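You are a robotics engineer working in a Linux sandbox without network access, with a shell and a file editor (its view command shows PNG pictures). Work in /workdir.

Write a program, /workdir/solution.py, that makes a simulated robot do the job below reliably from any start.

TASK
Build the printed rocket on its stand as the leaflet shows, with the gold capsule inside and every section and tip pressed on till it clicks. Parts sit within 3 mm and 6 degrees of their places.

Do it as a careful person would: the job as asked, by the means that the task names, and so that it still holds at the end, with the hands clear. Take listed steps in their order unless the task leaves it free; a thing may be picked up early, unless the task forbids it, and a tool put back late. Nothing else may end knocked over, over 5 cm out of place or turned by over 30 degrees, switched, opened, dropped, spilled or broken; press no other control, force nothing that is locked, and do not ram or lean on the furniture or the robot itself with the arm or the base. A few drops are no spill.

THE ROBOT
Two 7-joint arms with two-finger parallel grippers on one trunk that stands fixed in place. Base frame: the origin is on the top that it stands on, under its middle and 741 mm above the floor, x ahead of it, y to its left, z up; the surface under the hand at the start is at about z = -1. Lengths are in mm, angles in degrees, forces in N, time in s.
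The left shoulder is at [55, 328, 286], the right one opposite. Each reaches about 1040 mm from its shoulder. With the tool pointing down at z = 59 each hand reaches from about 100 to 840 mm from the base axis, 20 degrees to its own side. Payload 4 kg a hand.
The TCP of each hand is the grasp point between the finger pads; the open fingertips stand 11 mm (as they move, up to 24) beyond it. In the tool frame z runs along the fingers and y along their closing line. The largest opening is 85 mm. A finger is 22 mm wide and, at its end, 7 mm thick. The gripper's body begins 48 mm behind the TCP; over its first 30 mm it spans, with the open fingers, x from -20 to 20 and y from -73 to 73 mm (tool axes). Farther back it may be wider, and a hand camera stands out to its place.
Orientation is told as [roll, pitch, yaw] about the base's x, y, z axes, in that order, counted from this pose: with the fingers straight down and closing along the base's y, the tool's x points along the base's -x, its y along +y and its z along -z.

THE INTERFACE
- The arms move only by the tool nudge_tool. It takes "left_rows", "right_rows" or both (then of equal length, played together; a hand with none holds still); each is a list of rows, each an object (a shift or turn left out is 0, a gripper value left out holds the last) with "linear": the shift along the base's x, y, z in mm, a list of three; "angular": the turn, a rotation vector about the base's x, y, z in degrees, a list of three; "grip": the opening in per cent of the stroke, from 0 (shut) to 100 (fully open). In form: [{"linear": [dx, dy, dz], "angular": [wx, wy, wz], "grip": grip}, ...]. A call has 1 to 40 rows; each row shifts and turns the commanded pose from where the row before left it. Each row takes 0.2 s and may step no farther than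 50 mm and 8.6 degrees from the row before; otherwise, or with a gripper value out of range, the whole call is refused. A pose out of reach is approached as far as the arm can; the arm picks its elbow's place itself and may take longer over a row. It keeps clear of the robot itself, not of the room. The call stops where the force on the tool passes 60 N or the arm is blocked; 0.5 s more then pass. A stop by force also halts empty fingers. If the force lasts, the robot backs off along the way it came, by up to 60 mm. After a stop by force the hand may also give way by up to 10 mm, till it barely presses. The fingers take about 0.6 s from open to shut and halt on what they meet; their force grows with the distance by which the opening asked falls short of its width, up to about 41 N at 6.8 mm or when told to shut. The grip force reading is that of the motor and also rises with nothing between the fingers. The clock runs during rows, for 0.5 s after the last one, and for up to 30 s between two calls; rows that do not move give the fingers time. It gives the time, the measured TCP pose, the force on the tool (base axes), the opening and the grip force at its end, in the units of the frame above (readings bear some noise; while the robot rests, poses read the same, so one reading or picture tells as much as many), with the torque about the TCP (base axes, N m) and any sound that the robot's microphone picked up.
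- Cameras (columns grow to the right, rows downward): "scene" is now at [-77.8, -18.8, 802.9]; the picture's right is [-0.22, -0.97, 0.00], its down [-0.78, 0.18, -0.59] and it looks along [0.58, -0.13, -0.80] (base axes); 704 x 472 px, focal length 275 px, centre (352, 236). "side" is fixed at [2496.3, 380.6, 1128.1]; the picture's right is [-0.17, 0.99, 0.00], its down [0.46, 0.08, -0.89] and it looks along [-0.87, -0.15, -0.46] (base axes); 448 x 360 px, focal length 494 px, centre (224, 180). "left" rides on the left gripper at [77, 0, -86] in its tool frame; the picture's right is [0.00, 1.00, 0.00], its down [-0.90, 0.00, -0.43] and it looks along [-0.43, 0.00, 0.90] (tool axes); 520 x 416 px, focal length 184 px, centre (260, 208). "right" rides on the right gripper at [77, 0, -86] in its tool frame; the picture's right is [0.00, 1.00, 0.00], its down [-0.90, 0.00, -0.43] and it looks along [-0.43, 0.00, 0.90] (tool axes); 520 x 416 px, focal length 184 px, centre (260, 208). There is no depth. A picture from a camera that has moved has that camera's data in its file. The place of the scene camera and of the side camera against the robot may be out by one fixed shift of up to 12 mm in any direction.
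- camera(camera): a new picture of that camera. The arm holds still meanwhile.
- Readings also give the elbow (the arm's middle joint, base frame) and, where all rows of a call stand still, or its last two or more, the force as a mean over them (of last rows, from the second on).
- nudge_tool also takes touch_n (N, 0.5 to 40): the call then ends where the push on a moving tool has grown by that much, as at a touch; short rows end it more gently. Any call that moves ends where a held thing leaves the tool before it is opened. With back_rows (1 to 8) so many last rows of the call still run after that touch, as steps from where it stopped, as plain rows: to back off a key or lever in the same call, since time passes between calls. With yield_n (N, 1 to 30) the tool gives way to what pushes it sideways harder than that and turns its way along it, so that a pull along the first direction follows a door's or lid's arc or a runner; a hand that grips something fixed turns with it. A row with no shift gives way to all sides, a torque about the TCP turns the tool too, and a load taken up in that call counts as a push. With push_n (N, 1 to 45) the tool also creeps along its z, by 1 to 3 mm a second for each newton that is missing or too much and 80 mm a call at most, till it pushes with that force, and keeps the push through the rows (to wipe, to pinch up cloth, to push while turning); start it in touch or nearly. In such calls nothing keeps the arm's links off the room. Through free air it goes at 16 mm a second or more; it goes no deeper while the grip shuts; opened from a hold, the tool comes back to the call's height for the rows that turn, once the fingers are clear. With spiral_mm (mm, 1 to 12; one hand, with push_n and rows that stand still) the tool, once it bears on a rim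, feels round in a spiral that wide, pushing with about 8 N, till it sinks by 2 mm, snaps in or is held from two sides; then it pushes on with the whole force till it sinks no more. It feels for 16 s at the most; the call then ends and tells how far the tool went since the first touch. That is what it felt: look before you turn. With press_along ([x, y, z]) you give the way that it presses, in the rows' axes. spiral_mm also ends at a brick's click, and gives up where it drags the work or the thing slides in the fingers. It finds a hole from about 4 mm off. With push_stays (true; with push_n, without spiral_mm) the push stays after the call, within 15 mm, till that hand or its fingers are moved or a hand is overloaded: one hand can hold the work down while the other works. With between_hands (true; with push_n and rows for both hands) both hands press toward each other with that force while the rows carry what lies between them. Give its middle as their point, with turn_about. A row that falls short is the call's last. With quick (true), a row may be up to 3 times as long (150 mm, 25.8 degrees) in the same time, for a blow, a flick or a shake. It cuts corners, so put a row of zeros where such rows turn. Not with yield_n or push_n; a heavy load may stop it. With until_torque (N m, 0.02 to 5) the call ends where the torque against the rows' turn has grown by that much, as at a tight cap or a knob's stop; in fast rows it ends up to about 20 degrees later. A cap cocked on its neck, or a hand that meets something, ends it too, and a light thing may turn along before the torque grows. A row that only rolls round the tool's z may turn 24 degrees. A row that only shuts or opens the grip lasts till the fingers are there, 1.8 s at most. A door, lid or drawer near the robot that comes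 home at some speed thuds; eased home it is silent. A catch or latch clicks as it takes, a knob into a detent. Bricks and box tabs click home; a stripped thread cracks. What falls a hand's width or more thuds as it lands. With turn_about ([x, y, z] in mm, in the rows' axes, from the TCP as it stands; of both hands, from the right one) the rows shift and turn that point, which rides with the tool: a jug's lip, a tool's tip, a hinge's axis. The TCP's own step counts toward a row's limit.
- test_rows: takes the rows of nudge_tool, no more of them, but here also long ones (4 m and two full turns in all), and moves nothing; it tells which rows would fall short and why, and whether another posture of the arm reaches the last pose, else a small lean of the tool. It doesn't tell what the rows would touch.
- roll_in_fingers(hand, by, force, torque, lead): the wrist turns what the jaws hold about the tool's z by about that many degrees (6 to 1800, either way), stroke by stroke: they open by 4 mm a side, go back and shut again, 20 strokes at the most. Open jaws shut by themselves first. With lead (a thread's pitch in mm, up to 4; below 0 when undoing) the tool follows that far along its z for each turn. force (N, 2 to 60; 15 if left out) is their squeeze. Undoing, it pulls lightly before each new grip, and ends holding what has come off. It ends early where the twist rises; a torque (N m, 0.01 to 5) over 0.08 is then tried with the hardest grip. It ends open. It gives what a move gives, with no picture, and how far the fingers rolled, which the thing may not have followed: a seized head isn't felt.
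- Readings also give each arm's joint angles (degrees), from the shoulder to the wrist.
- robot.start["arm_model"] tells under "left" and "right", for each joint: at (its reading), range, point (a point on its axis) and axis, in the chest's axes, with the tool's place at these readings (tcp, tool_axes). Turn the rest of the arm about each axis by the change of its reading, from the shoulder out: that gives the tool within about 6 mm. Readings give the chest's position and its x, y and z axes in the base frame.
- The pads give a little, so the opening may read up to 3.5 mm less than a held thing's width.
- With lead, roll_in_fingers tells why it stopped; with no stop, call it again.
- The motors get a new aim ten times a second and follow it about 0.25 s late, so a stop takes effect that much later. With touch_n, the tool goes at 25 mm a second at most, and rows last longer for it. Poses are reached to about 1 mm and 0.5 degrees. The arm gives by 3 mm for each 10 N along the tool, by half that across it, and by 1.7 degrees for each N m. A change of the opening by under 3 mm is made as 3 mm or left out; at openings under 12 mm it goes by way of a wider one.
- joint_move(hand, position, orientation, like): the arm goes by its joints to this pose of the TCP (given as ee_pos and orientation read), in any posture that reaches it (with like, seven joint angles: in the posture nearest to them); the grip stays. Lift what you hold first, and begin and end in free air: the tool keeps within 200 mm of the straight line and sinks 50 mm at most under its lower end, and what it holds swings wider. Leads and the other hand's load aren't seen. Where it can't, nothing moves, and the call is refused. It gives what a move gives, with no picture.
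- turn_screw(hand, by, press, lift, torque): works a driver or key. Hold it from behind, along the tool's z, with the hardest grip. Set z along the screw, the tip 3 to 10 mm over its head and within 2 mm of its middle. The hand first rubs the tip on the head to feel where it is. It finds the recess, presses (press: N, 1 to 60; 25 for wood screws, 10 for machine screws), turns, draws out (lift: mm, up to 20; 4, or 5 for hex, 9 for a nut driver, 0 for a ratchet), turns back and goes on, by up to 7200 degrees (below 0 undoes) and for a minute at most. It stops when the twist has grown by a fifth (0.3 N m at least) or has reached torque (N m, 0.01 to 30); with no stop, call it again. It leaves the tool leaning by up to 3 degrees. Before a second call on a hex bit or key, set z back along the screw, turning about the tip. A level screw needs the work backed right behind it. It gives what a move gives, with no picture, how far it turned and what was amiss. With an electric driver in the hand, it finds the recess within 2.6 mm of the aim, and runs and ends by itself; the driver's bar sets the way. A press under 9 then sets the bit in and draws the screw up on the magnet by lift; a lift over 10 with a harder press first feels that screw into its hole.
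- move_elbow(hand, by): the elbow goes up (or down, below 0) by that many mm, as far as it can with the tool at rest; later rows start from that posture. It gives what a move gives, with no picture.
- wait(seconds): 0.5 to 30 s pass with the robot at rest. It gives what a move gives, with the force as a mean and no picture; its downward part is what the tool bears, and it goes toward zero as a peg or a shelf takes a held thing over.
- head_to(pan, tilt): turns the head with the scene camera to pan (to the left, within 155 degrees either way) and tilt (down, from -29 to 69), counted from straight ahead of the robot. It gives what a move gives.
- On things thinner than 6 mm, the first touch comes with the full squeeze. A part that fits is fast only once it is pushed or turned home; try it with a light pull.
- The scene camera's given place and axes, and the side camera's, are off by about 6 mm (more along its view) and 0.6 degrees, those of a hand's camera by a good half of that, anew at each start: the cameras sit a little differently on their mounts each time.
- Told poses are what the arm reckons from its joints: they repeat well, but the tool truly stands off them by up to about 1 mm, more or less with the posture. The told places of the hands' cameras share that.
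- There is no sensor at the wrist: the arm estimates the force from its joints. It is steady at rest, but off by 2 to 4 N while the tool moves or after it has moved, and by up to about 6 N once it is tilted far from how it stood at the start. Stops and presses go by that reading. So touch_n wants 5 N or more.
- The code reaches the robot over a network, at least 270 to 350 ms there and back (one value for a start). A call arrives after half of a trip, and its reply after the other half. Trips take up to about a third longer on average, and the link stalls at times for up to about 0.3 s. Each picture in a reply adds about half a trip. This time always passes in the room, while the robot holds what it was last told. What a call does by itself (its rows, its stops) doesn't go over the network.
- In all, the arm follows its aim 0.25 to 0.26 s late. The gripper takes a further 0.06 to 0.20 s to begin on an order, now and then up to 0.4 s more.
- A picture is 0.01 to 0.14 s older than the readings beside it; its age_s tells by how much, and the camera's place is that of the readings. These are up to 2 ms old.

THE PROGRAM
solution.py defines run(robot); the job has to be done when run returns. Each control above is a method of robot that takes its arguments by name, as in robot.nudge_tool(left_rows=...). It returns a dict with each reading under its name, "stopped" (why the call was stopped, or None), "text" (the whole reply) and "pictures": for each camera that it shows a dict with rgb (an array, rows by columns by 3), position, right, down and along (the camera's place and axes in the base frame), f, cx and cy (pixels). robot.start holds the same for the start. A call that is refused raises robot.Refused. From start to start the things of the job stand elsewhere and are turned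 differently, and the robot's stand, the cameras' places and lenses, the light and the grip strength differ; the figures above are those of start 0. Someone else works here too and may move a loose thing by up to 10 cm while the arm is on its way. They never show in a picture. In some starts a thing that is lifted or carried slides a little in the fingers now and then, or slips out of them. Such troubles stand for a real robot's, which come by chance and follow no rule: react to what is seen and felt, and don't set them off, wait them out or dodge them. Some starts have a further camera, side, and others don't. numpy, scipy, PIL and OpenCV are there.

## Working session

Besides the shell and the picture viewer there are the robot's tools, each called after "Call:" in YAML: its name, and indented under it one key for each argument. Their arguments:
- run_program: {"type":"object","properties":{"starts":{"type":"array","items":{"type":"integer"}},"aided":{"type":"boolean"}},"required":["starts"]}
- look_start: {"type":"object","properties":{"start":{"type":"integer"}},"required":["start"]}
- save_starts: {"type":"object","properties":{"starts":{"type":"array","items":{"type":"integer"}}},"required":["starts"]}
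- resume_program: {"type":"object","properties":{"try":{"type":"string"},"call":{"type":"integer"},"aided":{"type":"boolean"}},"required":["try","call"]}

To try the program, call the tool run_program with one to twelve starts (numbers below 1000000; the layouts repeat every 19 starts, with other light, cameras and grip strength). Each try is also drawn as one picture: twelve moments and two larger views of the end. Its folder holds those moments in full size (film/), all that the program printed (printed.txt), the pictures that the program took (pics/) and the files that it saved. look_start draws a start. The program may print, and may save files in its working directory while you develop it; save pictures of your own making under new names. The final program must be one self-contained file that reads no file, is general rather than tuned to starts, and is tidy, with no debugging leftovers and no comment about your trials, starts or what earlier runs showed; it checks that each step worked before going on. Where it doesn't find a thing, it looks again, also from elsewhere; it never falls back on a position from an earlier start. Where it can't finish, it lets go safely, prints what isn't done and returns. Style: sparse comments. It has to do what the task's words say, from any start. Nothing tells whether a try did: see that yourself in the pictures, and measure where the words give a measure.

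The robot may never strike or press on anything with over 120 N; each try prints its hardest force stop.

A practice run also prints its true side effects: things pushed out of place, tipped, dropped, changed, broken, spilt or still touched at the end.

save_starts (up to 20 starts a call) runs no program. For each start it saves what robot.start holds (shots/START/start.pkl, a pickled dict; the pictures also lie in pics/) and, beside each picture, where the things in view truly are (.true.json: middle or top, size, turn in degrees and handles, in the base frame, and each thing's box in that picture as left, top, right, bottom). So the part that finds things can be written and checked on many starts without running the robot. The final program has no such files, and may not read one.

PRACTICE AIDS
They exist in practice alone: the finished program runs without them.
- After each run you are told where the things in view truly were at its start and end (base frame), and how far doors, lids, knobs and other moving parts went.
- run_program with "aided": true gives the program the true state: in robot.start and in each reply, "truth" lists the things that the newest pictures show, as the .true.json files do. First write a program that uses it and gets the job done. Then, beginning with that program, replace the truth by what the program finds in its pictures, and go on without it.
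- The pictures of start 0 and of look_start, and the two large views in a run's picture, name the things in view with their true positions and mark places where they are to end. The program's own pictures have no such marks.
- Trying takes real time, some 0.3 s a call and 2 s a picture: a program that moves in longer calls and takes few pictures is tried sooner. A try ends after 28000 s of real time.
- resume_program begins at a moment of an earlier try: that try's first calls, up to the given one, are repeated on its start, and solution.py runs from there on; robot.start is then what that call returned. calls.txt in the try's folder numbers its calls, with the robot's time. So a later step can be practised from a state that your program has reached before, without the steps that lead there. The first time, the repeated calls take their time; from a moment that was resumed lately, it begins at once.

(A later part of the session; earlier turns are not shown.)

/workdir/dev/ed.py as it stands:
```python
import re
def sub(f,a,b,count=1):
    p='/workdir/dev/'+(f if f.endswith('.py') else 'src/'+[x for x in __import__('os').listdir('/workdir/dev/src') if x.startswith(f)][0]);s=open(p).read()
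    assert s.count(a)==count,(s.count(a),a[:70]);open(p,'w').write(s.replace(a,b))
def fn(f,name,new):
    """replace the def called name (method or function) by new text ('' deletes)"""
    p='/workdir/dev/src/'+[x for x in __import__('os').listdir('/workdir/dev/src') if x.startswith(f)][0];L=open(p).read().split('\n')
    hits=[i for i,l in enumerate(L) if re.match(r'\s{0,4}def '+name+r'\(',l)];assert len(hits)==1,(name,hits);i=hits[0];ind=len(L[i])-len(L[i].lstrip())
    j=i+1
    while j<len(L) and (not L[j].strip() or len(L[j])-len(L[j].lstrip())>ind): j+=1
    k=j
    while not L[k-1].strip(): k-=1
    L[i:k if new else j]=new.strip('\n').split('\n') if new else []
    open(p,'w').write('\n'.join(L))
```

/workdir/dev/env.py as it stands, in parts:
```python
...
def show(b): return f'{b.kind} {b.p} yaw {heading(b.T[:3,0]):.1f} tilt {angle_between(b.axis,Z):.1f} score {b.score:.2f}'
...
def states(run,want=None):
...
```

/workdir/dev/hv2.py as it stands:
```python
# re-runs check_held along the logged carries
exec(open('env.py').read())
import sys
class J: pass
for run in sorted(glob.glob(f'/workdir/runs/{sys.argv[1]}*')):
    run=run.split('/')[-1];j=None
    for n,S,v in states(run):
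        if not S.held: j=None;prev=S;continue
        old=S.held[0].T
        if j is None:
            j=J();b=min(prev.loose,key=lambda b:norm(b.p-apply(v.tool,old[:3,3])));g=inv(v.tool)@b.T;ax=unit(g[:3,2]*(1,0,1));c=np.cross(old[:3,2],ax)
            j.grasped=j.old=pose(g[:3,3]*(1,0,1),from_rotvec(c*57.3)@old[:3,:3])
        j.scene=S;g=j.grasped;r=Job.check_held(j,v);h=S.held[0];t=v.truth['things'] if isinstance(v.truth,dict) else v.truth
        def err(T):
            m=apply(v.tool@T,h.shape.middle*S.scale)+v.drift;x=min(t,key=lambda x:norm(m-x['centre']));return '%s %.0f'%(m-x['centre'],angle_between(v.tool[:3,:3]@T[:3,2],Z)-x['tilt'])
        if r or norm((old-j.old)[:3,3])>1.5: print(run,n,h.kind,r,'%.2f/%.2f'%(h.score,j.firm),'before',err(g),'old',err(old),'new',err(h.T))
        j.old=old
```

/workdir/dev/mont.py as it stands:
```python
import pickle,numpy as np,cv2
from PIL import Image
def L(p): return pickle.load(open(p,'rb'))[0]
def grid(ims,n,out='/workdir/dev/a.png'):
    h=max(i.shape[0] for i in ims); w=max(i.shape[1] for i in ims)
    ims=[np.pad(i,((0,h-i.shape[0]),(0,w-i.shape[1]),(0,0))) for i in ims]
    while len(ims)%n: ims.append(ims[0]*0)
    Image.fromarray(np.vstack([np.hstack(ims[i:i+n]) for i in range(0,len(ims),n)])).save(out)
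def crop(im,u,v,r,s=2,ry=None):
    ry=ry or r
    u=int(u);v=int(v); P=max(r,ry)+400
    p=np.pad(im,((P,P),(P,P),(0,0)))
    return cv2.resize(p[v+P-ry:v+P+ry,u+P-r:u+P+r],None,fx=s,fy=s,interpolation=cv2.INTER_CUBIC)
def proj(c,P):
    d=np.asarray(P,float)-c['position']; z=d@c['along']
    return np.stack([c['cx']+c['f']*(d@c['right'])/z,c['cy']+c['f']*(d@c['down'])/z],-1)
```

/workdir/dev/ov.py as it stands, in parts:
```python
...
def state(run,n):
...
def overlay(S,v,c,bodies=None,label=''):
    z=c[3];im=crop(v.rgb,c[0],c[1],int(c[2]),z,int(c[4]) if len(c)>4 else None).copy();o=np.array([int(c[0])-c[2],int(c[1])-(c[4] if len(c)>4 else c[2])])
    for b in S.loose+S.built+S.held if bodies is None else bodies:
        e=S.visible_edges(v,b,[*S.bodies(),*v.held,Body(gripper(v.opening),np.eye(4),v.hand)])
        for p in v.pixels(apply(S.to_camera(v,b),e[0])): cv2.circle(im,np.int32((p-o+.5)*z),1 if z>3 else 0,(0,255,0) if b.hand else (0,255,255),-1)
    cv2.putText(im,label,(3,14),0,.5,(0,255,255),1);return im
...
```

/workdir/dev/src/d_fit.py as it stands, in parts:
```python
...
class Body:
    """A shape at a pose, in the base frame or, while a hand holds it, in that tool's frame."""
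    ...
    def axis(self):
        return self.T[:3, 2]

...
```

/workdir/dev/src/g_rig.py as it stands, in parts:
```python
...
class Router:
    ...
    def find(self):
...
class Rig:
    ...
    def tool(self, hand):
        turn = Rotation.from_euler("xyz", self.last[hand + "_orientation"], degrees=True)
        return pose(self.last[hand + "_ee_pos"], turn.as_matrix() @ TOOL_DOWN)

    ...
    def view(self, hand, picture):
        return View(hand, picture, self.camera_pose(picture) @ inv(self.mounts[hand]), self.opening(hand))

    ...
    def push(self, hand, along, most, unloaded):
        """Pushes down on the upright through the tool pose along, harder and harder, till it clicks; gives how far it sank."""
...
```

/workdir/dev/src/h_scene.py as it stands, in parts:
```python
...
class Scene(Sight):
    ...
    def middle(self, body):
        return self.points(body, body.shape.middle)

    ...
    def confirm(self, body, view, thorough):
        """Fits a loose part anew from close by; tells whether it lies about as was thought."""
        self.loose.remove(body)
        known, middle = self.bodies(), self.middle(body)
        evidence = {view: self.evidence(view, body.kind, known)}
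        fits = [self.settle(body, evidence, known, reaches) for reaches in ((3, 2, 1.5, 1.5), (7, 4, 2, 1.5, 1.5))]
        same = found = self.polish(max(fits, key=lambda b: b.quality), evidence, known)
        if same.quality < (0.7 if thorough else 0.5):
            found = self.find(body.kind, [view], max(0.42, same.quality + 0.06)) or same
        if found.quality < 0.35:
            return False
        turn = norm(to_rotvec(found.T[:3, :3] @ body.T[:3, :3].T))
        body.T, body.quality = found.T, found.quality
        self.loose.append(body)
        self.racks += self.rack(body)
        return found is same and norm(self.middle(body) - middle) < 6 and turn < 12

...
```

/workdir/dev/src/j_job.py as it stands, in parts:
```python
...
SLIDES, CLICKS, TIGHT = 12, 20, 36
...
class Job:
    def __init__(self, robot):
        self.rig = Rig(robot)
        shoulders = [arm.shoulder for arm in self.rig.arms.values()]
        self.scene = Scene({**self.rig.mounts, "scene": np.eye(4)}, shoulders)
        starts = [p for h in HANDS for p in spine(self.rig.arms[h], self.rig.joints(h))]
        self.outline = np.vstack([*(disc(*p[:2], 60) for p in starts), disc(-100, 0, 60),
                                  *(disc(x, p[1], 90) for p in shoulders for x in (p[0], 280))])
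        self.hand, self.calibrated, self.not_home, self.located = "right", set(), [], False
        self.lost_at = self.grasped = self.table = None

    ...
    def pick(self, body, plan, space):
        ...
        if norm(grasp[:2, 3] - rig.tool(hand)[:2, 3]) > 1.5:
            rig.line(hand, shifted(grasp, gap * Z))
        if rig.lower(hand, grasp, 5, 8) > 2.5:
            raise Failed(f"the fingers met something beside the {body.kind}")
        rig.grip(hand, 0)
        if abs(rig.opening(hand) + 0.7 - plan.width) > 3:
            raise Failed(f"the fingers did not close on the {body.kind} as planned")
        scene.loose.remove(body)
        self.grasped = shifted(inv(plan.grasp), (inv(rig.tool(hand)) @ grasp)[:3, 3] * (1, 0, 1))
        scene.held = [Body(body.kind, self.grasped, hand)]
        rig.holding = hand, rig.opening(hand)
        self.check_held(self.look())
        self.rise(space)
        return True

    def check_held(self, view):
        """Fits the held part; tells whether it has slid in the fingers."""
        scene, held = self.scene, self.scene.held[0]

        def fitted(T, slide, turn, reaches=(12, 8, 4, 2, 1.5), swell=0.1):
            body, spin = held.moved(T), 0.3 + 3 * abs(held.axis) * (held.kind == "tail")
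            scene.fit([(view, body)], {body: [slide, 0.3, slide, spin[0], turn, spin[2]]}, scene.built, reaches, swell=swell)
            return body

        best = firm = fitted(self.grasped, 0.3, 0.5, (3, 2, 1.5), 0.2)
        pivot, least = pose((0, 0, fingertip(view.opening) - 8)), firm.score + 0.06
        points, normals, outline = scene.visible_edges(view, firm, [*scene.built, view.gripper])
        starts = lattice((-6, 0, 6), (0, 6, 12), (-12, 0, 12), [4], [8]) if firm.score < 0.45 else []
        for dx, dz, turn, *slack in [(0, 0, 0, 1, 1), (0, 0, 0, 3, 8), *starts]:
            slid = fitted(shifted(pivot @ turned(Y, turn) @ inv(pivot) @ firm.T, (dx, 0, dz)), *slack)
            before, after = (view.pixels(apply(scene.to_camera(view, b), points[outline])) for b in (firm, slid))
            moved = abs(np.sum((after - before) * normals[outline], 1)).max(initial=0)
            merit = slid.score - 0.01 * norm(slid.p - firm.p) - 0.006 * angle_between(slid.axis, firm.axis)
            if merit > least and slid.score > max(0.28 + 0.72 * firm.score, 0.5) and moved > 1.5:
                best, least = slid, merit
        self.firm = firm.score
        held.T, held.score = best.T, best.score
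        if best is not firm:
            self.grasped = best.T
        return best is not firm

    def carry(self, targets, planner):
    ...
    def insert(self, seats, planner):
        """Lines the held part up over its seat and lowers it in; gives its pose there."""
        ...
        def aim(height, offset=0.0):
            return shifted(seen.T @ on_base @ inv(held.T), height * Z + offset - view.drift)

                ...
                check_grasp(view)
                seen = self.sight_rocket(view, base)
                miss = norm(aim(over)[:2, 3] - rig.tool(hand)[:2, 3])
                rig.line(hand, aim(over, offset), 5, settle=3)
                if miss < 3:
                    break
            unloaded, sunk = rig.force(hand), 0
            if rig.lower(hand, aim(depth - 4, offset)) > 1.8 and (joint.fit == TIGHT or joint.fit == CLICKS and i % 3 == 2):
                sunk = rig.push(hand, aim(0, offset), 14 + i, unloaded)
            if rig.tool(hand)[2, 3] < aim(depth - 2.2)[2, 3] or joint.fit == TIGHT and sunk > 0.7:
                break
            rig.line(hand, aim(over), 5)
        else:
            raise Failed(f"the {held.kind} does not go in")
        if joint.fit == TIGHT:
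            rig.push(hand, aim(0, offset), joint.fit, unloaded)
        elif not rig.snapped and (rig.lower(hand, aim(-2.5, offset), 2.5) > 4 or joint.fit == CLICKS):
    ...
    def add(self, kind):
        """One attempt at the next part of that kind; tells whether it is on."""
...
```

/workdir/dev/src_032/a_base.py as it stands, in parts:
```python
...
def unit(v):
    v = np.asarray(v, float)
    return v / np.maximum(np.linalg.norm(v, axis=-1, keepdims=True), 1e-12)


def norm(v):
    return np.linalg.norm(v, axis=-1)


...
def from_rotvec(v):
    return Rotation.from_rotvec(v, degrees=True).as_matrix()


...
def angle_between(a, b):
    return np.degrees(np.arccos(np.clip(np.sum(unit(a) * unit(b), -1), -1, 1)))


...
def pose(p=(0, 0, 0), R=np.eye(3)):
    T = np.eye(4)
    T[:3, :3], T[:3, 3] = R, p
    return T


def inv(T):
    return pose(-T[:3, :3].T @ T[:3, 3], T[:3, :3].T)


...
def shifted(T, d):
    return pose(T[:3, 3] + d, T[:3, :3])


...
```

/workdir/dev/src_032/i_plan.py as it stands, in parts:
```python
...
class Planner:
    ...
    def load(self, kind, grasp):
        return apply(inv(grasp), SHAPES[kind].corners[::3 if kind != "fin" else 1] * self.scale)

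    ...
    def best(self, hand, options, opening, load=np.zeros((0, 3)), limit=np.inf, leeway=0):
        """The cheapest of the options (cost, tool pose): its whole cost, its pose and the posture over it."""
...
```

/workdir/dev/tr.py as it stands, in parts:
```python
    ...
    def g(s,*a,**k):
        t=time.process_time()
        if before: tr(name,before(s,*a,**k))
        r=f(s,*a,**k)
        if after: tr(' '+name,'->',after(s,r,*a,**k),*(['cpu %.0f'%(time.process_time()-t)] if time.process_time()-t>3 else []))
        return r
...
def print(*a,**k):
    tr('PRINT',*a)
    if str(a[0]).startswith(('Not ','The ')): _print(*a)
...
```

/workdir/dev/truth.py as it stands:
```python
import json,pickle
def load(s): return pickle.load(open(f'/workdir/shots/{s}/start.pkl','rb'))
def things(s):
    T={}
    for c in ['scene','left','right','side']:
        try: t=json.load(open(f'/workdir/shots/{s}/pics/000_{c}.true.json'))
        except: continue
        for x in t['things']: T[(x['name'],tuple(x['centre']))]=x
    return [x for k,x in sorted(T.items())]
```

```bash
cd /workdir && dev/sm.sh 034 | sed -E 's/<[0-9]+ T \[[ -]*[012]\.[0-9 ]+[ -]*[012]\.[0-9 ]+[ -]*[012]\.[0-9 ]*\] tilt [^>]*> //g'
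```

```text
== 034_start14
|31:tai R15/15 |52:fin R15/15 |72:fin R15/15 |97:fin R0/0 |118:fin R0/0 |139:col R0/0 p20/0.0 press *27 p44/1.2 |181:boo R7/7 |207:boo R7/8 |228:tip stage R20/14 |250:tip R59/55 p14/1.4 *8 p36/3.5 |285:tip stage R4/4 |304:tip L56/60 p14/1.3 *24 p36/5.0 |350:tan R0/0 *17 p20/1.0 |379:ban R0/0 p20/0.0 press *18 p44/1.5 |419:cab R0/0 REPLAN |425:cab search R8/8 p20/0.0 press *27 p44/1.1 |478:cap R0/0 |499:nos R47/45 *17 p20/1.2 <545 The rocket is built.>
== 034_start15
|26:tai R0/0 |46:fin R8/8 |67:fin R15/15 |87:fin L23/23 |121:fin L0/0 |142:col L8/8 *15 p20/1.3 |166:boo L8/8 |187:boo L7/8 |207:tip L59/55 p14/0.8 *22 p36/4.5 |240:tip stage R16/16 |265:tip L59/55 p14/2.0 *8 p36/2.5 |299:tan L7/8 p20/0.1 press *31 p44/0.8 |343:ban L15/15 p20/0.1 press *22 p44/1.2 |384:cab L7/7 p20/0.0 press *32 p44/1.0 |427:cap L0/0 |447:nos L35/60 p20/0.0 press *32 p44/0.7 <510 The rocket is built.>
== 034_start16
|31:tai R15/15 |51:fin R15/15 |72:fin R15/15 |93:fin L0/0 |127:fin L0/0 *thud-0 <137 fin: it slipped out of the fingers> |139:fin search L0/0 |169:col L0/0 p20/-0.1 press *25 p44/1.1 |211:boo R15/15 |235:boo R22/23 |255:tip L54/60 p14/2.1 *17 p36/3.4 |300:tip stage L7/1 |317:tip R56/60 SLID <335 tip: the tip has turned in the fingers> |345:tip R59/55 SLID SLID *24 p36/5.2 |377:tan R15/15 p20/0.0 press *27 p44/1.2 |419:ban R15/15 p20/0.0 press *23 p44/0.6 |460:cab R7/7 REPLAN |466:cab search R7/7 REPLAN |483:cab search R7/7 p20/0.1 press *31 p44/1.1 |537:cap R15/15 |558:nos stage R32/13 |576:nos R39/52 REPLAN |580:nos R51/60 p20/0.4 press *27 p44/2.2 <R fin [-1.3 -1.6  0.4] 1.8 seen 143 score 0.57> <666 The rocket is built.>
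== 034_start17
|29:tai R0/0 |49:fin R0/0 REPLAN |52:fin R0/0 REPLAN |66:fin R0/0 |96:fin R0/0 REPLAN |99:fin R0/0 |131:fin R0/0 REPLAN |134:fin R0/0 |166:fin R0/0 |187:col R8/8 p20/0.0 press *34 p44/1.5 |230:boo R8/8 |250:boo R8/7 |270:tip R54/60 p14/1.5 *22 p36/4.0 |305:tip stage R49/43 |322:tip R0/0 p14/2.6 *14 p36/3.2 |361:tan R0/0 p20/0.0 press *39 p44/1.1 |405:ban R30/30 SLID p20/0.0 press *27 p44/1.3 |449:cab R30/30 p20/-0.4 press *33 p44/1.3 |494:cap R8/7 |514:nos stage R38/36 |532:nos R32/60 REPLAN |537:nos stage R10/13 |564:nos R32/60 SLID <583 T [-1.5  3.   0.6] tilt 1/3 nose cone> p16/0.0 <606 T [-1.1  3.1  0.5] tilt 0/1 nose cone> SLID p20/0.2 press *28 p44/1.0 <655 The rocket is built.>
== 034_start18
|28:tai R0/0 |49:fin R15/15 |70:fin R7/7 |91:fin R8/7 |112:fin R0/0 |132:col R0/0 *17 p20/1.1 |156:boo R8/8 |176:boo R8/7 |196:tip L54/60 p14/0.7 *25 p36/4.8 |242:tip R59/55 p14/1.3 *20 p36/4.8 |277:tan R23/23 p20/-0.1 press *36 p44/1.3 |322:ban R0/0 p20/0.1 press *30 p44/1.1 |365:cab R0/0 p20/0.0 press *31 p44/1.2 |410:cap R0/0 |432:nos R32/60 p20/-0.2 press *27 p44/0.6 <494 The rocket is built.>
== 034_start9
|29:tai R15/15 |49:fin R0/0 |71:fin R0/0 p12/0.2 |96:fin R0/0 <105 fin: it slipped out of the fingers> |107:fin search R0/0 |136:fin R0/0 |158:col R8/8 *14 p20/1.1 |182:boo R7/8 |202:boo R30/30 |223:tip L59/55 <226 tip: no free way for the left arm> |227:tip L59/55 <228 tip: no free way for the left arm> |229:tip stage R1/1 |248:tip R56/60 p14/0.5 p15/0.2 p16/0.2 p17/0.5 p18/0.7 *28 p36/4.9 |326:tip stage R6/6 |343:tip R56/60 p14/1.5 *20 p36/3.9 |376:tan R0/0 p20/0.0 press *35 p44/1.0 |421:ban R0/0 p20/0.1 press *23 p44/0.9 |462:cab R23/22 p20/0.0 press *23 p44/1.1 |503:cap R8/7 |525:nos R54/38 *20 p20/1.1 <567 The rocket is built.>
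```

```bash
cd /workdir/dev && cat > tg.sh <<'E'
#!/bin/bash
# tg.sh RUN a b : trace lines
awk -v a=$2 -v b=$3 -F'[][]' '$2>=a && $2<=b' /workdir/runs/$1/trace.txt | sed -E 's/stopped in row/row/; s/ +/ /g' | cut -c1-${4:-150}
E
chmod +x tg.sh; ./tg.sh 034_start9 248 326 | grep -v "check_held -> False\|sight_r"; ./tg.sh 034_start9 256 275 | grep "check_held\|sight_r"; echo; ./tg.sh 034_start16 300 377
```

```text
 fin [313.9 -38.1 -2.1] yaw 30.9 tilt 0.0 q0.69
 fin [295.2 -7.1 -2. ] yaw 30.2 tilt 0.0 q0.68
 fin [277.2 23.3 -2.2] yaw 31.0 tilt 0.0 q0.63
[248] add =========== tip
[248] pick tip [164.4 98.9 9. ] yaw 30.0 tilt 114.0 q0.00 right cost 193 lean 56/60 w 21.6
[253] confirm -> True tip [164.4 99.4 9. ] yaw 30.1 tilt 114.0 q0.79
[255] confirm -> True tip [164.2 99.3 8.9] yaw 29.1 tilt 114.0 q0.77
[256] lower -> short -0.2 off [ 0.3 -0.3] at [184.6 103.5 23.9] F [-1.4 1.2 2.9] op 38.9 t 511 
[259] pick -> True at [184.1 103.7 111.3] F [-2.9 1.9 -0.3] op 21.6 t 516 
[267] lower -> short 2.9 off [0.5 0.7] at [406.8 28.6 94.1] F [ 0.2 -0.7 3.3] op 21.6 t 532 row 3 (right hand): the force on the to
[272] push -> 14 sunk 0.5 off [ 0.4 -0.8] at [406.7 27.1 93.6] F [ 0. -1.2 3.5] op 21.2 t 540 
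[276] lower -> short 2.3 off [-0. 0.3] at [407. 28.8 93.2] F [-0.8 -1.4 6.1] op 21.2 t 546 
[282] push -> 15 sunk 0.2 off [0.1 0.2] at [407.1 28.7 93. ] F [-0.1 -2.5 0.9] op 21.2 t 555 
[287] lower -> short 2.5 off [-0.1 0.3] at [408.1 28.4 93.4] F [ 0. -1.9 6.1] op 21.2 t 562 
[293] push -> 16 sunk 0.2 off [-0.1 0.1] at [408.1 28.2 93.2] F [-1.2 -2.3 2.8] op 21.2 t 571 
[298] lower -> short 2.6 off [ 0.4 -0.3] at [406.5 28.6 93.6] F [ 0.4 -2.9 5.8] op 21.2 t 578 
[304] push -> 17 sunk 0.5 off [ 0.2 -0. ] at [406.3 28.9 93.1] F [ 1.3 -1.7 2.1] op 21.2 t 588 
[309] lower -> short 3.1 off [0.4 0.1] at [408.4 30.2 93.7] F [ 0.4 -2.1 1.1] op 21.2 t 595 row 3 (right hand): the force on the to
[315] push -> 18 sunk 0.7 off [-0.1 -0.7] at [407.9 29.4 93. ] F [-1.8 -3.2 2.8] op 21.2 t 604 
[323] HEARD snap [1.4, -1.7, 28.0]
[324] push -> 36 sunk 4.9 off [-0.7 -0.5] at [407.3 29.6 88.1] F [-2.1 -2.4 1.1] op 21.2 t 619 
[326] add =========== tip
[326] stage 
[326] pick tip [ 325.8 -118.8 8.8] yaw 13.6 tilt 114.0 q0.81 right cost 20 lean 6/6 w 21.6
[258] check_held -> False [-1.1 0.1 25.8] ax [-49.6 0. -28.7] score 0.74/0.74
[262] check_held -> False [-1.1 -0. 25.8] ax [-49.6 -0. -28.7] score 0.72/0.72
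[262] sight_rocket -> 0.68 drift [-0.1 -0.1 0.2] stand [457.9 -3.5] 97.8 own [ 0. -0.] -0.0
[264] check_held -> False [-1.1 -0.1 25.8] ax [-49.6 -0. -28.7] score 0.76/0.76
[264] sight_rocket -> 0.63 drift [0. 0. 0.2] stand [457.7 -3.6] 97.9 own [-0. 0.] -0.0
[274] check_held -> False [-1.1 -0.1 25.8] ax [-49.6 -0. -28.7] score 0.60/0.60
[274] sight_rocket -> 0.54 drift [-0. 0. 0.5] stand [458. -3.7] 97.0 own [-0.1 -0.1] 0.0

 fin [328.3 125.1 -4.6] yaw -66.2 tilt 0.0 q0.48
 collar [375.3 198. -8.8] yaw 0.0 tilt 0.0 q0.51
 tail [319.2 -44. -9. ] yaw 79.0 tilt 0.0 q0.53
[300] add =========== tip
[300] stage 
[300] pick tip [421.9 134. 6. ] yaw 126.9 tilt 119.9 q0.57 left cost 30 lean 7/1 w 21.9
[304] confirm -> True tip [421.7 135. 6. ] yaw 126.5 tilt 119.9 q0.85
[306] confirm -> True tip [421.6 135.1 6. ] yaw 126.8 tilt 119.9 q0.78
[307] lower -> short 0.2 off [0. 0.3] at [426.6 132.6 18.9] F [1.1 0.8 0.3] op 35.1 t 668 
[309] check_held -> False [-4.4 -0. 13.5] ax [52. -0. 24.2] score 0.65/0.65
[310] TRUTH held err [ 0.1 0.9 -0.6] tilt 120/114 booster tip
[310] pick -> True at [426.6 131.8 109.1] F [ 0.5 0.9 -0.6] op 21.1 t 673 
[310] set_down 
[312] check_held -> False [-4.4 -0. 13.5] ax [52. 0. 24.2] score 0.91/0.91
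[313] TRUTH held err [ 1. 0. -0.6] tilt 114/109 booster tip
[314] lower -> short 1.7 off [ 0.1 -0.3] at [377.9 -11.2 18.8] F [0.4 1. 3.7] op 21.1 t 680 
[317] add =========== tip
[317] pick tip [374.2 -8.8 6.5] yaw -30.0 tilt 114.0 q0.00 right cost 198 lean 56/60 w 21.9
[324] confirm -> True tip [375.2 -11.9 6.5] yaw -28.8 tilt 114.0 q0.66
[326] confirm -> True tip [375.2 -11.5 6.5] yaw -28.7 tilt 114.0 q0.66
[327] lower -> short -0.0 off [-0.5 0.5] at [389.3 -25.7 21.6] F [-0.3 -0.4 3.1] op 38.2 t 713 
[329] check_held -> False [-1.3 0.1 25.1] ax [-49.7 0. -28.6] score 0.46/0.46
[330] TRUTH held err [ 0.7 -1.6 0.9] tilt 114/114 booster tip
[330] pick -> True at [389.3 -25.9 109.3] F [-1. 0.1 0.3] op 21.4 t 717 
[333] check_held -> False [-1.2 0.1 25.1] ax [-49.7 0. -28.6] score 0.44/0.44
[333] sight_rocket -> 0.53 drift [0.2 0.3 0.3] stand [ 251.4 -253.9] 71.8 own [-0.1 0.1] -0.0
[334] TRUTH held err [-0.5 -1.8 2.7] tilt 0/2 booster tip
[335] check_held -> True [-4. -0.1 29.6] ax [-44.1 -0. -36.6] score 0.59/0.34
[335] PRINT tip: the tip has turned in the fingers
[335] recover 
[336] TRUTH held err [-1.8 0.9 1.6] tilt 10/2 booster tip
[336] set_down 
[340] check_held -> False [-4. -0.2 29.6] ax [-44.1 -0.1 -36.6] score 0.79/0.79
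[341] TRUTH held err [ 0.2 -0.9 -1.6] tilt 114/124 booster tip
[342] lower -> short 1.2 off [0.4 0.4] at [127.8 135.6 21.4] F [ 0.7 -2.5 6.1] op 21.1 t 749 
[345] add =========== tip
[345] pick tip [102.6 135. 6.5] yaw 180.0 tilt 114.0 q0.00 right cost 140 lean 59/55 w 21.9
[348] confirm -> True tip [102.6 132.6 6.5] yaw -172.7 tilt 114.0 q0.63
[350] confirm -> True tip [102.6 132.9 6.5] yaw -174.1 tilt 114.0 q0.69
[351] lower -> short -0.2 off [-0.2 -0. ] at [126.3 135.3 15.5] F [-1.2 -0.7 3.9] op 33.9 t 762 
[353] check_held -> False [ 4.8 0.1 25.2] ax [-46.9 0. -32.9] score 0.51/0.51
[354] TRUTH held err [ 2. -0.7 0.9] tilt 114/114 booster tip
[354] pick -> True at [126. 135. 103.9] F [-0.7 -1.4 2.4] op 21.1 t 766 
[358] check_held -> True [ 8.2 0. 27.7] ax [-49.4 0. -29. ] score 0.54/0.28
[359] TRUTH held err [-0. -0.3 -2.6] tilt 4/0 booster tip
[360] check_held -> True [ 5.3 0. 25.4] ax [-48.7 0. -30.3] score 0.75/0.06
[361] TRUTH held err [-0.1 -0.8 0.8] tilt 2/5 booster tip
[362] check_held -> False [ 5.3 0.1 25.4] ax [-48.6 0.1 -30.3] score 0.76/0.76
[362] sight_rocket -> 0.54 drift [-0.2 0.1 0.6] stand [ 252.3 -254.6] 71.3 own [0. 0.2] 0.0
[363] TRUTH held err [ 0.7 -1.4 1.7] tilt 0/3 booster tip
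[364] check_held -> False [ 5.3 0.1 25.4] ax [-48.6 0.1 -30.3] score 0.74/0.74
[364] sight_rocket -> 0.54 drift [0. 0. 0.3] stand [ 252.3 -254.7] 71.3 own [0.1 0.1] 0.0
[365] TRUTH held err [ 0.4 -1.1 0.9] tilt 0/3 booster tip
[367] lower -> short 1.7 off [0.3 0.3] at [ 287.4 -294.6 97.2] F [-0.3 -0.9 8.4] op 21.1 t 790 
[374] HEARD snap [0.0, -0.4, 24.3]
[375] push -> 36 sunk 5.2 off [-0. -0.] at [ 287.1 -294.9 92. ] F [ 0.4 -0.2 3. ] op 21.1 t 803 
[377] add =========== tank
[377] pick tank [ 383.7 -282.9 -8.7] yaw -0.0 tilt 0.0 q0.70 right cost 39 lean 15/15 w 43.8
```

```bash
cd /workdir/dev && sed -i 's/\$2>=a && \$2<=b/$1=="" \&\& $2>=a \&\& $2<=b/' tg.sh && cat > d3.py <<'E'
__name__='x';exec(open('ov.py').read())
ims=[];a=sys.argv[2:];c=[260,235,36,3]
if '-' in a: i=a.index('-');c=[float(x) for x in a[i+1:]];a=a[:i]
for n in map(int,a):
    S,v=state(sys.argv[1],n)
    ims+=[overlay(S,v,c,[],str(n)),overlay(S,v,c)]
grid(ims[::2]+ims[1::2],len(a))
E
python3 d3.py 034_start16 329 333 335 340 358 - 260 230 32 4
```

```text
(no output)
```

View /workdir/dev/a.png

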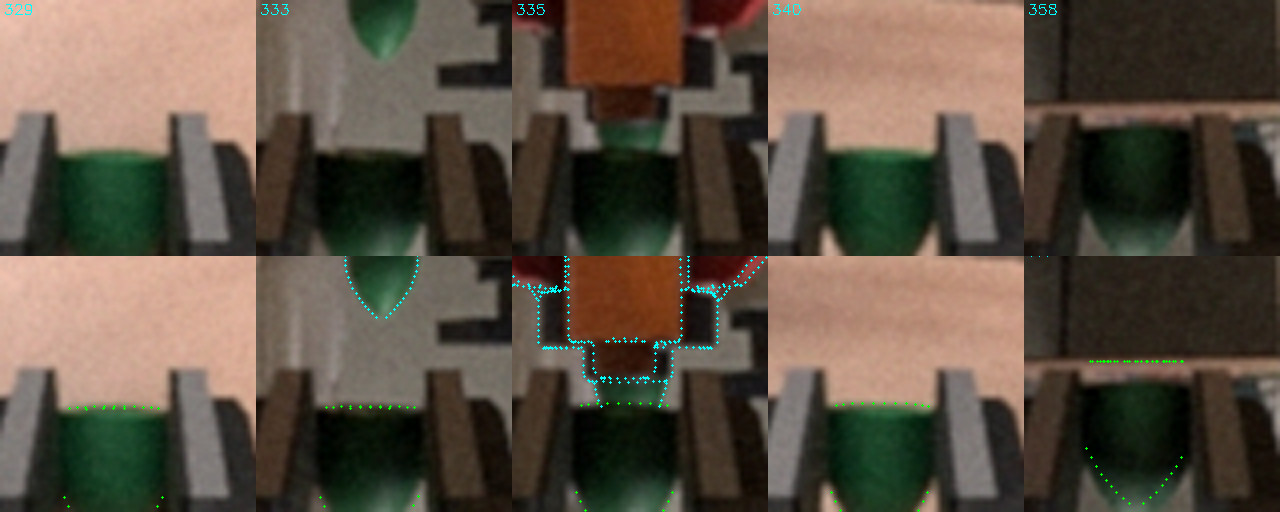

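```bash
cd /workdir/dev && export OMP_NUM_THREADS=1; python3 - <<'E'
import sys;sys.path.insert(0,'/workdir/dev')
from ed import *
sub('j_','''        best = firm = fitted(self.grasped, 0.3, 0.5, (3, 2, 1.5), 0.2)
''','''        best = firm = max((fitted(T, 0.3, 0.5, (3, 2, 1.5), 0.2) for T in self.grasps), key=lambda b: b.score)
''')
sub('j_','''        held.T, held.score = best.T, best.score
        if best is not firm:
            self.grasped = best.T
        return best is not firm
''','''        self.grasps += [best.T] * (best is not firm)
        before, held.T, held.score = held.p, best.T, best.score
        return norm(held.p - before) > 2
''')
sub('j_','''        self.grasped = shifted(inv(plan.grasp), (inv(rig.tool(hand)) @ grasp)[:3, 3] * (1, 0, 1))
        scene.held = [Body(body.kind, self.grasped, hand)]''','''        self.grasps = [shifted(inv(plan.grasp), (inv(rig.tool(hand)) @ grasp)[:3, 3] * (1, 0, 1))]
        scene.held = [Body(body.kind, self.grasps[0], hand)]''')
sub('j_','self.lost_at = self.grasped = self.table = None','self.lost_at = self.grasps = self.table = None')
sub('j_','sunk = rig.push(hand, aim(0, offset), 14 + i, unloaded)','sunk = rig.push(hand, aim(0, offset), 19 + 2 * i if joint.fit == TIGHT else 14 + i, unloaded)')
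E
./tg.sh 034_start17 49 66; ./tg.sh 034_start17 96 100;  ./tg.sh 034_start17 532 625 130 | grep -v sight_r
```

```text
[49] sight_rocket -> 0.76 drift [ 0. -0.1 0.3] stand [ 459.8 -159.9] 107.8 own [-0. -0.] -0.0
[49] verify -> [-0. -0. -0.] 0.86
[49] add =========== fin
[49] pick fin [302.6 -34.2 3.4] yaw 2.3 tilt 0.0 q0.66 right cost 30 lean 0/0 w 3.7
[52] confirm -> False fin [305.1 -34.1 -0.4] yaw -92.1 tilt 90.0 q0.82
[52] pick -> False at [324.9 -33. 128.6] F [0.3 1.9 2.4] op 19.4 t 125 
[52] add =========== fin
[63] inspect -> True fin [299.5 46.2 3.4] yaw 2.3 tilt 0.0 q0.68 | fin [301. 6.2 3.4] yaw 2.1 tilt 0.0 q0.66 | fin [298. 86.5 3.5] yaw 1.7 tilt 0.0 q0
[63] pick fin [299.5 46.2 3.4] yaw 2.3 tilt 0.0 q0.68 right cost 29 lean 0/0 w 3.7
[66] confirm -> False fin [335.5 47.7 -0.4] yaw -113.1 tilt 90.0 q0.84
[66] pick -> False at [321.5 46.5 128.9] F [-0.8 0.8 3. ] op 20.2 t 164 
[66] add =========== fin
[96] sight_rocket -> 0.75 drift [-0. 0. 0.1] stand [ 460. -160.] 107.4 own [-0.1 -0. ] 0.2
[96] verify -> [-0.1 0. -0.2] 0.88
[96] add =========== fin
[96] pick fin [298. 86.5 3.5] yaw 1.7 tilt 0.0 q0.58 right cost 29 lean 0/0 w 3.7
[99] confirm -> False fin [300.4 86.5 -0.4] yaw -91.8 tilt 90.0 q0.75
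[99] pick -> False at [320.2 87.7 129.2] F [-0.2 0.3 2.1] op 20.2 t 240 
[99] add =========== fin
[532] add =========== nose
[532] pick nose [200.7 105. 20.4] yaw -0.0 tilt 92.0 q0.00 right cost 111 lean 32/60 w 40.7
[537] confirm -> False nose [193.6 106.8 20.4] yaw -1.7 tilt 92.0 q0.45
[537] pick -> False at [179.6 105. 120.3] F [ 0.3 -1.6 2.3] op 52.9 t 1058 
[537] add =========== nose
[547] inspect -> True nose [190.7 107.4 26.3] yaw -117.8 tilt 113.3 q0.77
[547] stage 
[547] pick nose [190.7 107.4 26.3] yaw -117.8 tilt 113.3 q0.77 right cost 23 lean 10/13 w 40.7
[550] confirm -> True nose [190.9 107.3 26.3] yaw -118.1 tilt 113.3 q0.71
[552] confirm -> True nose [191. 107.2 26.2] yaw -118.7 tilt 113.3 q0.64
[553] lower -> short -0.4 off [ 0.1 -0.1] at [179.3 105.6 36.2] F [0. 0. 2.1] op 54.7 t 1102 
[555] check_held -> False [10.6 0.2 12.3] ax [-55.2 0.1 15.2] score 0.60/0.60
[556] pick -> True at [179.5 105.6 126.1] F [ 0.5 -0.1 1.3] op 40.3 t 1107 
[556] set_down 
[559] check_held -> False [10.5 0.1 12.3] ax [-55.2 0. 15.3] score 0.68/0.68
[561] lower -> short 1.5 off [ 0.3 -0. ] at [193.7 105.1 33.3] F [-0.6 -0.5 6. ] op 40.3 t 1116 
[564] add =========== nose
[564] pick nose [200.7 105. 20.4] yaw -0.0 tilt 92.0 q0.00 right cost 111 lean 32/60 w 40.7
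[569] confirm -> True nose [199.9 105.2 20.4] yaw 0.3 tilt 92.0 q0.68
[571] confirm -> True nose [200.2 104.9 20.4] yaw 0.1 tilt 92.0 q0.62
[572] lower -> short -0.0 off [-0. 0.2] at [178.6 105.1 31.8] F [-1.3 -0.7 3.6] op 53.3 t 1139 
[574] check_held -> False [12.1 -0.1 21.3] ax [-49.6 -0.1 -28.6] score 0.28/0.28
[575] TRUTH held err [-0.4 0.3 1.6] tilt 92/95 nose cone
[575] pick -> True at [178.1 104.9 120.5] F [-1.2 -1.1 0.1] op 40.3 t 1144 
[580] check_held -> False [12.6 0.2 21.7] ax [-49.9 0.1 -28.2] score 0.77/0.77
[581] TRUTH held err [ 0.2 -0.8 -0.8] tilt 0/3 nose cone
[582] check_held -> True [ 9.2 0.2 24.1] ax [-50.1 0.1 -27.8] score 0.85/0.63
[583] TRUTH held err [-1.5 3. 0.6] tilt 1/3 nose cone
[584] check_held -> False [ 9.2 0.2 24.1] ax [-50.1 0.1 -27.8] score 0.85/0.85
[585] TRUTH held err [-0.7 2.5 1.1] tilt 0/2 nose cone
[587] lower -> short 5.0 off [0.2 0.3] at [ 466.6 -176.1 176.3] F [-0.7 1. 4.8] op 40.3 t 1170 row 4 (right hand): the force on th
[589] check_held -> False [ 9.2 0.2 24.1] ax [-50.1 0.1 -27.7] score 0.86/0.86
[590] TRUTH held err [-1.1 2.6 0.9] tilt 0/2 nose cone
[592] lower -> short 4.9 off [-0.3 0. ] at [ 465.9 -176.1 176.1] F [-1.2 0.8 4.1] op 40.3 t 1179 row 3 (right hand): the force on 
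[594] check_held -> False [ 9.2 0.2 24.1] ax [-50.1 0.1 -27.8] score 0.86/0.86
[595] TRUTH held err [-1.5 2.4 1. ] tilt 0/2 nose cone
[597] lower -> short 4.8 off [-0.1 0.3] at [ 465.8 -175.1 176. ] F [-1.3 -0.2 3.6] op 40.3 t 1188 row 3 (right hand): the force on
[603] push -> 16 sunk 0.0 off [ 0.2 -0.8] at [ 466.1 -176.2 176. ] F [0.3 0.4 4. ] op 40.3 t 1198 
[605] check_held -> False [ 9.2 0.2 24. ] ax [-50.1 0.1 -27.9] score 0.76/0.76
[606] TRUTH held err [-1.1 3.1 0.5] tilt 0/1 nose cone
[608] lower -> short 4.7 off [0. 0.2] at [ 466.6 -176.6 175.9] F [-1.8 2.3 5.1] op 40.3 t 1207 row 3 (right hand): the force on th
[610] check_held -> True [12.6 0.2 21.7] ax [-49.4 0. -29.1] score 0.85/0.71
[611] TRUTH held err [-0.4 -1.3 -0.7] tilt 1/1 nose cone
[612] check_held -> False [12.6 0.2 21.7] ax [-49.4 0. -29.1] score 0.86/0.86
[613] TRUTH held err [ 0.3 -1.4 -1.3] tilt 0/2 nose cone
[614] lower -> short -0.5 off [ 0.3 -0. ] at [ 464.3 -172.5 173. ] F [-1. 1.5 2. ] op 40.3 t 1217 
[616] lower -> short 2.7 off [0.4 0.4] at [ 464.4 -172.1 170.3] F [-0.9 1.3 4.2] op 40.3 t 1220 row 3 (right hand): the force on t
[623] push -> 20 sunk 0.2 off [ 0. -0.2] at [ 464.4 -172.3 170.1] F [-1.8 1.7 6.6] op 40.3 t 1232 
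```

```bash
cd /workdir/dev && python3 d3.py 034_start17 574 580 582 610 - 260 232 52 3
```

```text
(no output)
```

View /workdir/dev/a.png

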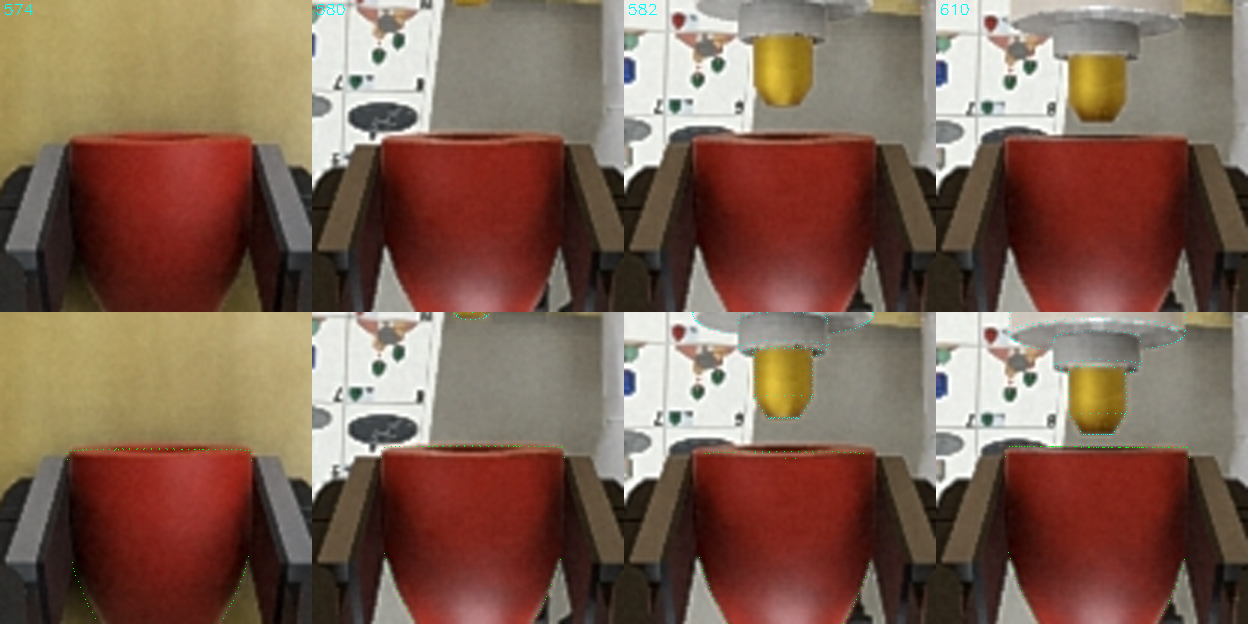

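```bash
cd /workdir/dev && export OMP_NUM_THREADS=1; python3 - <<'E'
import sys;sys.path.insert(0,'/workdir/dev')
from ed import *
sub('j_','''            merit = slid.score - 0.01 * norm(slid.p - firm.p) - 0.006 * angle_between(slid.axis, firm.axis)
''','''            unseen = min(5, abs((slid.p - firm.p) @ unit(firm.p - scene.mounts[view.hand][:3, 3])))
            merit = slid.score - 0.01 * norm(slid.p - firm.p) - 0.045 * unseen - 0.006 * angle_between(slid.axis, firm.axis)
''')
sub('j_','[(0, 0, 0, 1, 1), (0, 0, 0, 3, 8), *starts]','[(0, 0, 0, 0.7, 2), (0, 0, 0, 3, 8), *starts]')
sub('h_','''            found = self.find(body.kind, [view], max(0.42, same.quality + 0.06)) or same
''','''            found = self.find(body.kind, [view], max(0.42, same.quality + 0.06)) or same
            if same.quality > 0.52 and abs(found.axis[2] - same.axis[2]) > 0.5 and same.gain > 0.7 * found.gain:
                found = same
''')
s=open('hv2.py').read()
s=s.replace("j.grasped=j.old=pose(g[:3,3]*(1,0,1),from_rotvec(c*57.3)@old[:3,:3])","j.T=j.old=pose(g[:3,3]*(1,0,1),from_rotvec(c*57.3)@old[:3,:3]);j.grasps=[j.T]").replace("g=j.grasped;r=Job.check_held(j,v);h=S.held[0]","h=S.held[0];h.T=g=j.T;r=Job.check_held(j,v);j.T=h.T")
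open('hv2.py','w').write(s)
s=open('hv.py').read()
s=s.replace("r=Job.check_held","j.grasps=[j.grasped];r=Job.check_held")
open('hv.py','w').write(s)
E
(python3 hv2.py 03[23] > o1.txt) & python3 hv2.py 034 > o2.txt; wait; cat o1.txt o2.txt | grep "True\|034"; python3 hv.py | tail -1; cat > d4.py <<'E'
exec(open('env.py').read())
prev=None
for n,S,v in states('034_start17',lambda e:e[0]<140):
    if n in(52,66,99,134):
        b=min(prev.loose,key=lambda b:norm((prev.middle(b)-v.tool[:3,3])[:2]));prev.mounts=S.mounts
        print(n,prev.confirm(b,v,True),show(b),b.quality)
    prev=S
E
python3 d4.py
```

```text
033_start8 339 band True 0.65/0.30 before [-1.3 -0.9  3.6] -3 old [-0.2 -0.3 -0.1] -1 new [ 0.1 -0.   2. ] -2
033_start8 450 nose True 0.84/0.08 before [  8.6 -26.9   2.5] -11 old [ 1.  -1.4 -0. ] -0 new [ 1.  -1.4 -0. ] -0
034_start16 335 tip False 0.56/0.56 before [-0.5 -1.6  1.2] -2 old [-1.8  0.9  1.6] 8 new [-0.5 -1.6  1.1] -2
034_start16 358 tip True 0.54/0.35 before [ 1.  -0.8  1.4] 0 old [-0.  -0.3 -2.6] 4 new [-0.1 -0.4 -2.6] 4
034_start16 360 tip True 0.63/0.63 before [-1.  -0.5 -2.9] -5 old [-0.1 -0.8  0.8] -3 new [ 0.5 -1.   1.1] -0
034_start17 582 nose False 0.77/0.77 before [-0.2 -1.1 -1.5] -2 old [-1.5  3.   0.6] -2 new [-0.2 -1.1 -1.5] -2
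034_start17 610 nose False 0.84/0.84 before [-0.4 -1.3 -0.8] 0 old [-0.4 -1.3 -0.7] 0 new [-0.4 -1.3 -0.8] 0
108 [0.0, 0.76, 0.76, 1.24, 0.82, 0.62, 0.3, 0.74, 2.05, 1.34] [0.0, 0.91, 0.91, 2.32, 1.8, 1.0, 0.71, 0.89, 3.33, 3.43]
52 True fin [303.5 -34.    3.4] yaw 2.1 tilt 0.0 score 0.00 0.5590779810180687
66 True fin [300.1  46.3   3.4] yaw 2.2 tilt 0.0 score 0.00 0.5839747077563016
99 True fin [298.9  86.9   3.5] yaw 1.8 tilt 0.0 score 0.00 0.6001983101798279
134 True fin [299.9  46.4   3.4] yaw 2.1 tilt 0.0 score 0.00 0.5844114761876152
```

```bash
cd /workdir/dev && export OMP_NUM_THREADS=1; grep 473 o1.txt; ./tg.sh 032_start7 463 474 | grep confirm; cat > d5.py <<'E'
import glob,pickle,collections
C=collections.Counter()
for run in sorted(glob.glob('/workdir/runs/0[23]*/log.pkl')):
    seen=set()
    with open(run,'rb') as f:
        while True:
            try: e=pickle.load(f)
            except EOFError: break
            if e[0]!='camera' or not e[2].get('truth'): continue
            t=e[2]['truth'];t=t['things'] if isinstance(t,dict) else t
            for x in t:
                if x['name'] in('nose cone','booster tip') and x['centre'][2]<30: seen.add((x['name'],x['tilt'],round(x['centre'][0]/20),round(x['centre'][1]/20)))
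    C.update(s[:2] for s in seen)
print(sorted(C.items()))
E
python3 d5.py
```

```text
032_start7 473 nose False 0.51/0.11 before [ 1.1 -0.7  3. ] -21 old [ 0.3  0.7 -0.5] -3 new [ 0.2  1.  -1.8] -9
[467] confirm -> True nose [ 447.5 -103.4 17. ] yaw 121.5 tilt 92.0 q0.66
[469] confirm -> True nose [ 448.5 -105.3 17. ] yaw 121.0 tilt 92.0 q0.51
[(('booster tip', 0), 7), (('booster tip', 94), 3), (('booster tip', 114), 68), (('booster tip', 115), 4), (('nose cone', 92), 27), (('nose cone', 95), 1), (('nose cone', 113), 5)]
```

```bash
cd /workdir/dev && export OMP_NUM_THREADS=1; cat > d5.py <<'E'
import glob,pickle,collections
for run in sorted(glob.glob('/workdir/runs/0[23]*/log.pkl')):
    C=collections.defaultdict(list)
    with open(run,'rb') as f:
        while True:
            try: e=pickle.load(f)
            except EOFError: break
            if e[0]!='camera' or not e[2].get('truth'): continue
            t=e[2]['truth'];t=t['things'] if isinstance(t,dict) else t
            for x in t:
                if (x['name'],x['tilt']) in(('nose cone',113),('booster tip',94)) and x['centre'][2]<30: C[x['name'],round(x['centre'][0],-1),round(x['centre'][1],-1)].append(e[3])
    for k,v in C.items(): print(run[14:-8],k,v[0],v[-1],len(v))
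E
python3 d5.py
```

```text
021_start0 ('booster tip', 770.0, 110.0) 343 348 2
022_start2 ('nose cone', 180.0, 110.0) 493 514 7
022_start4 ('booster tip', 840.0, 290.0) 409 446 11
022_start4 ('booster tip', 600.0, 260.0) 529 550 7
022_start6 ('nose cone', 630.0, -40.0) 557 573 4
032_start7 ('nose cone', 460.0, -130.0) 467 473 3
034_start16 ('nose cone', 380.0, -20.0) 580 603 7
034_start17 ('nose cone', 170.0, 110.0) 537 555 7
```

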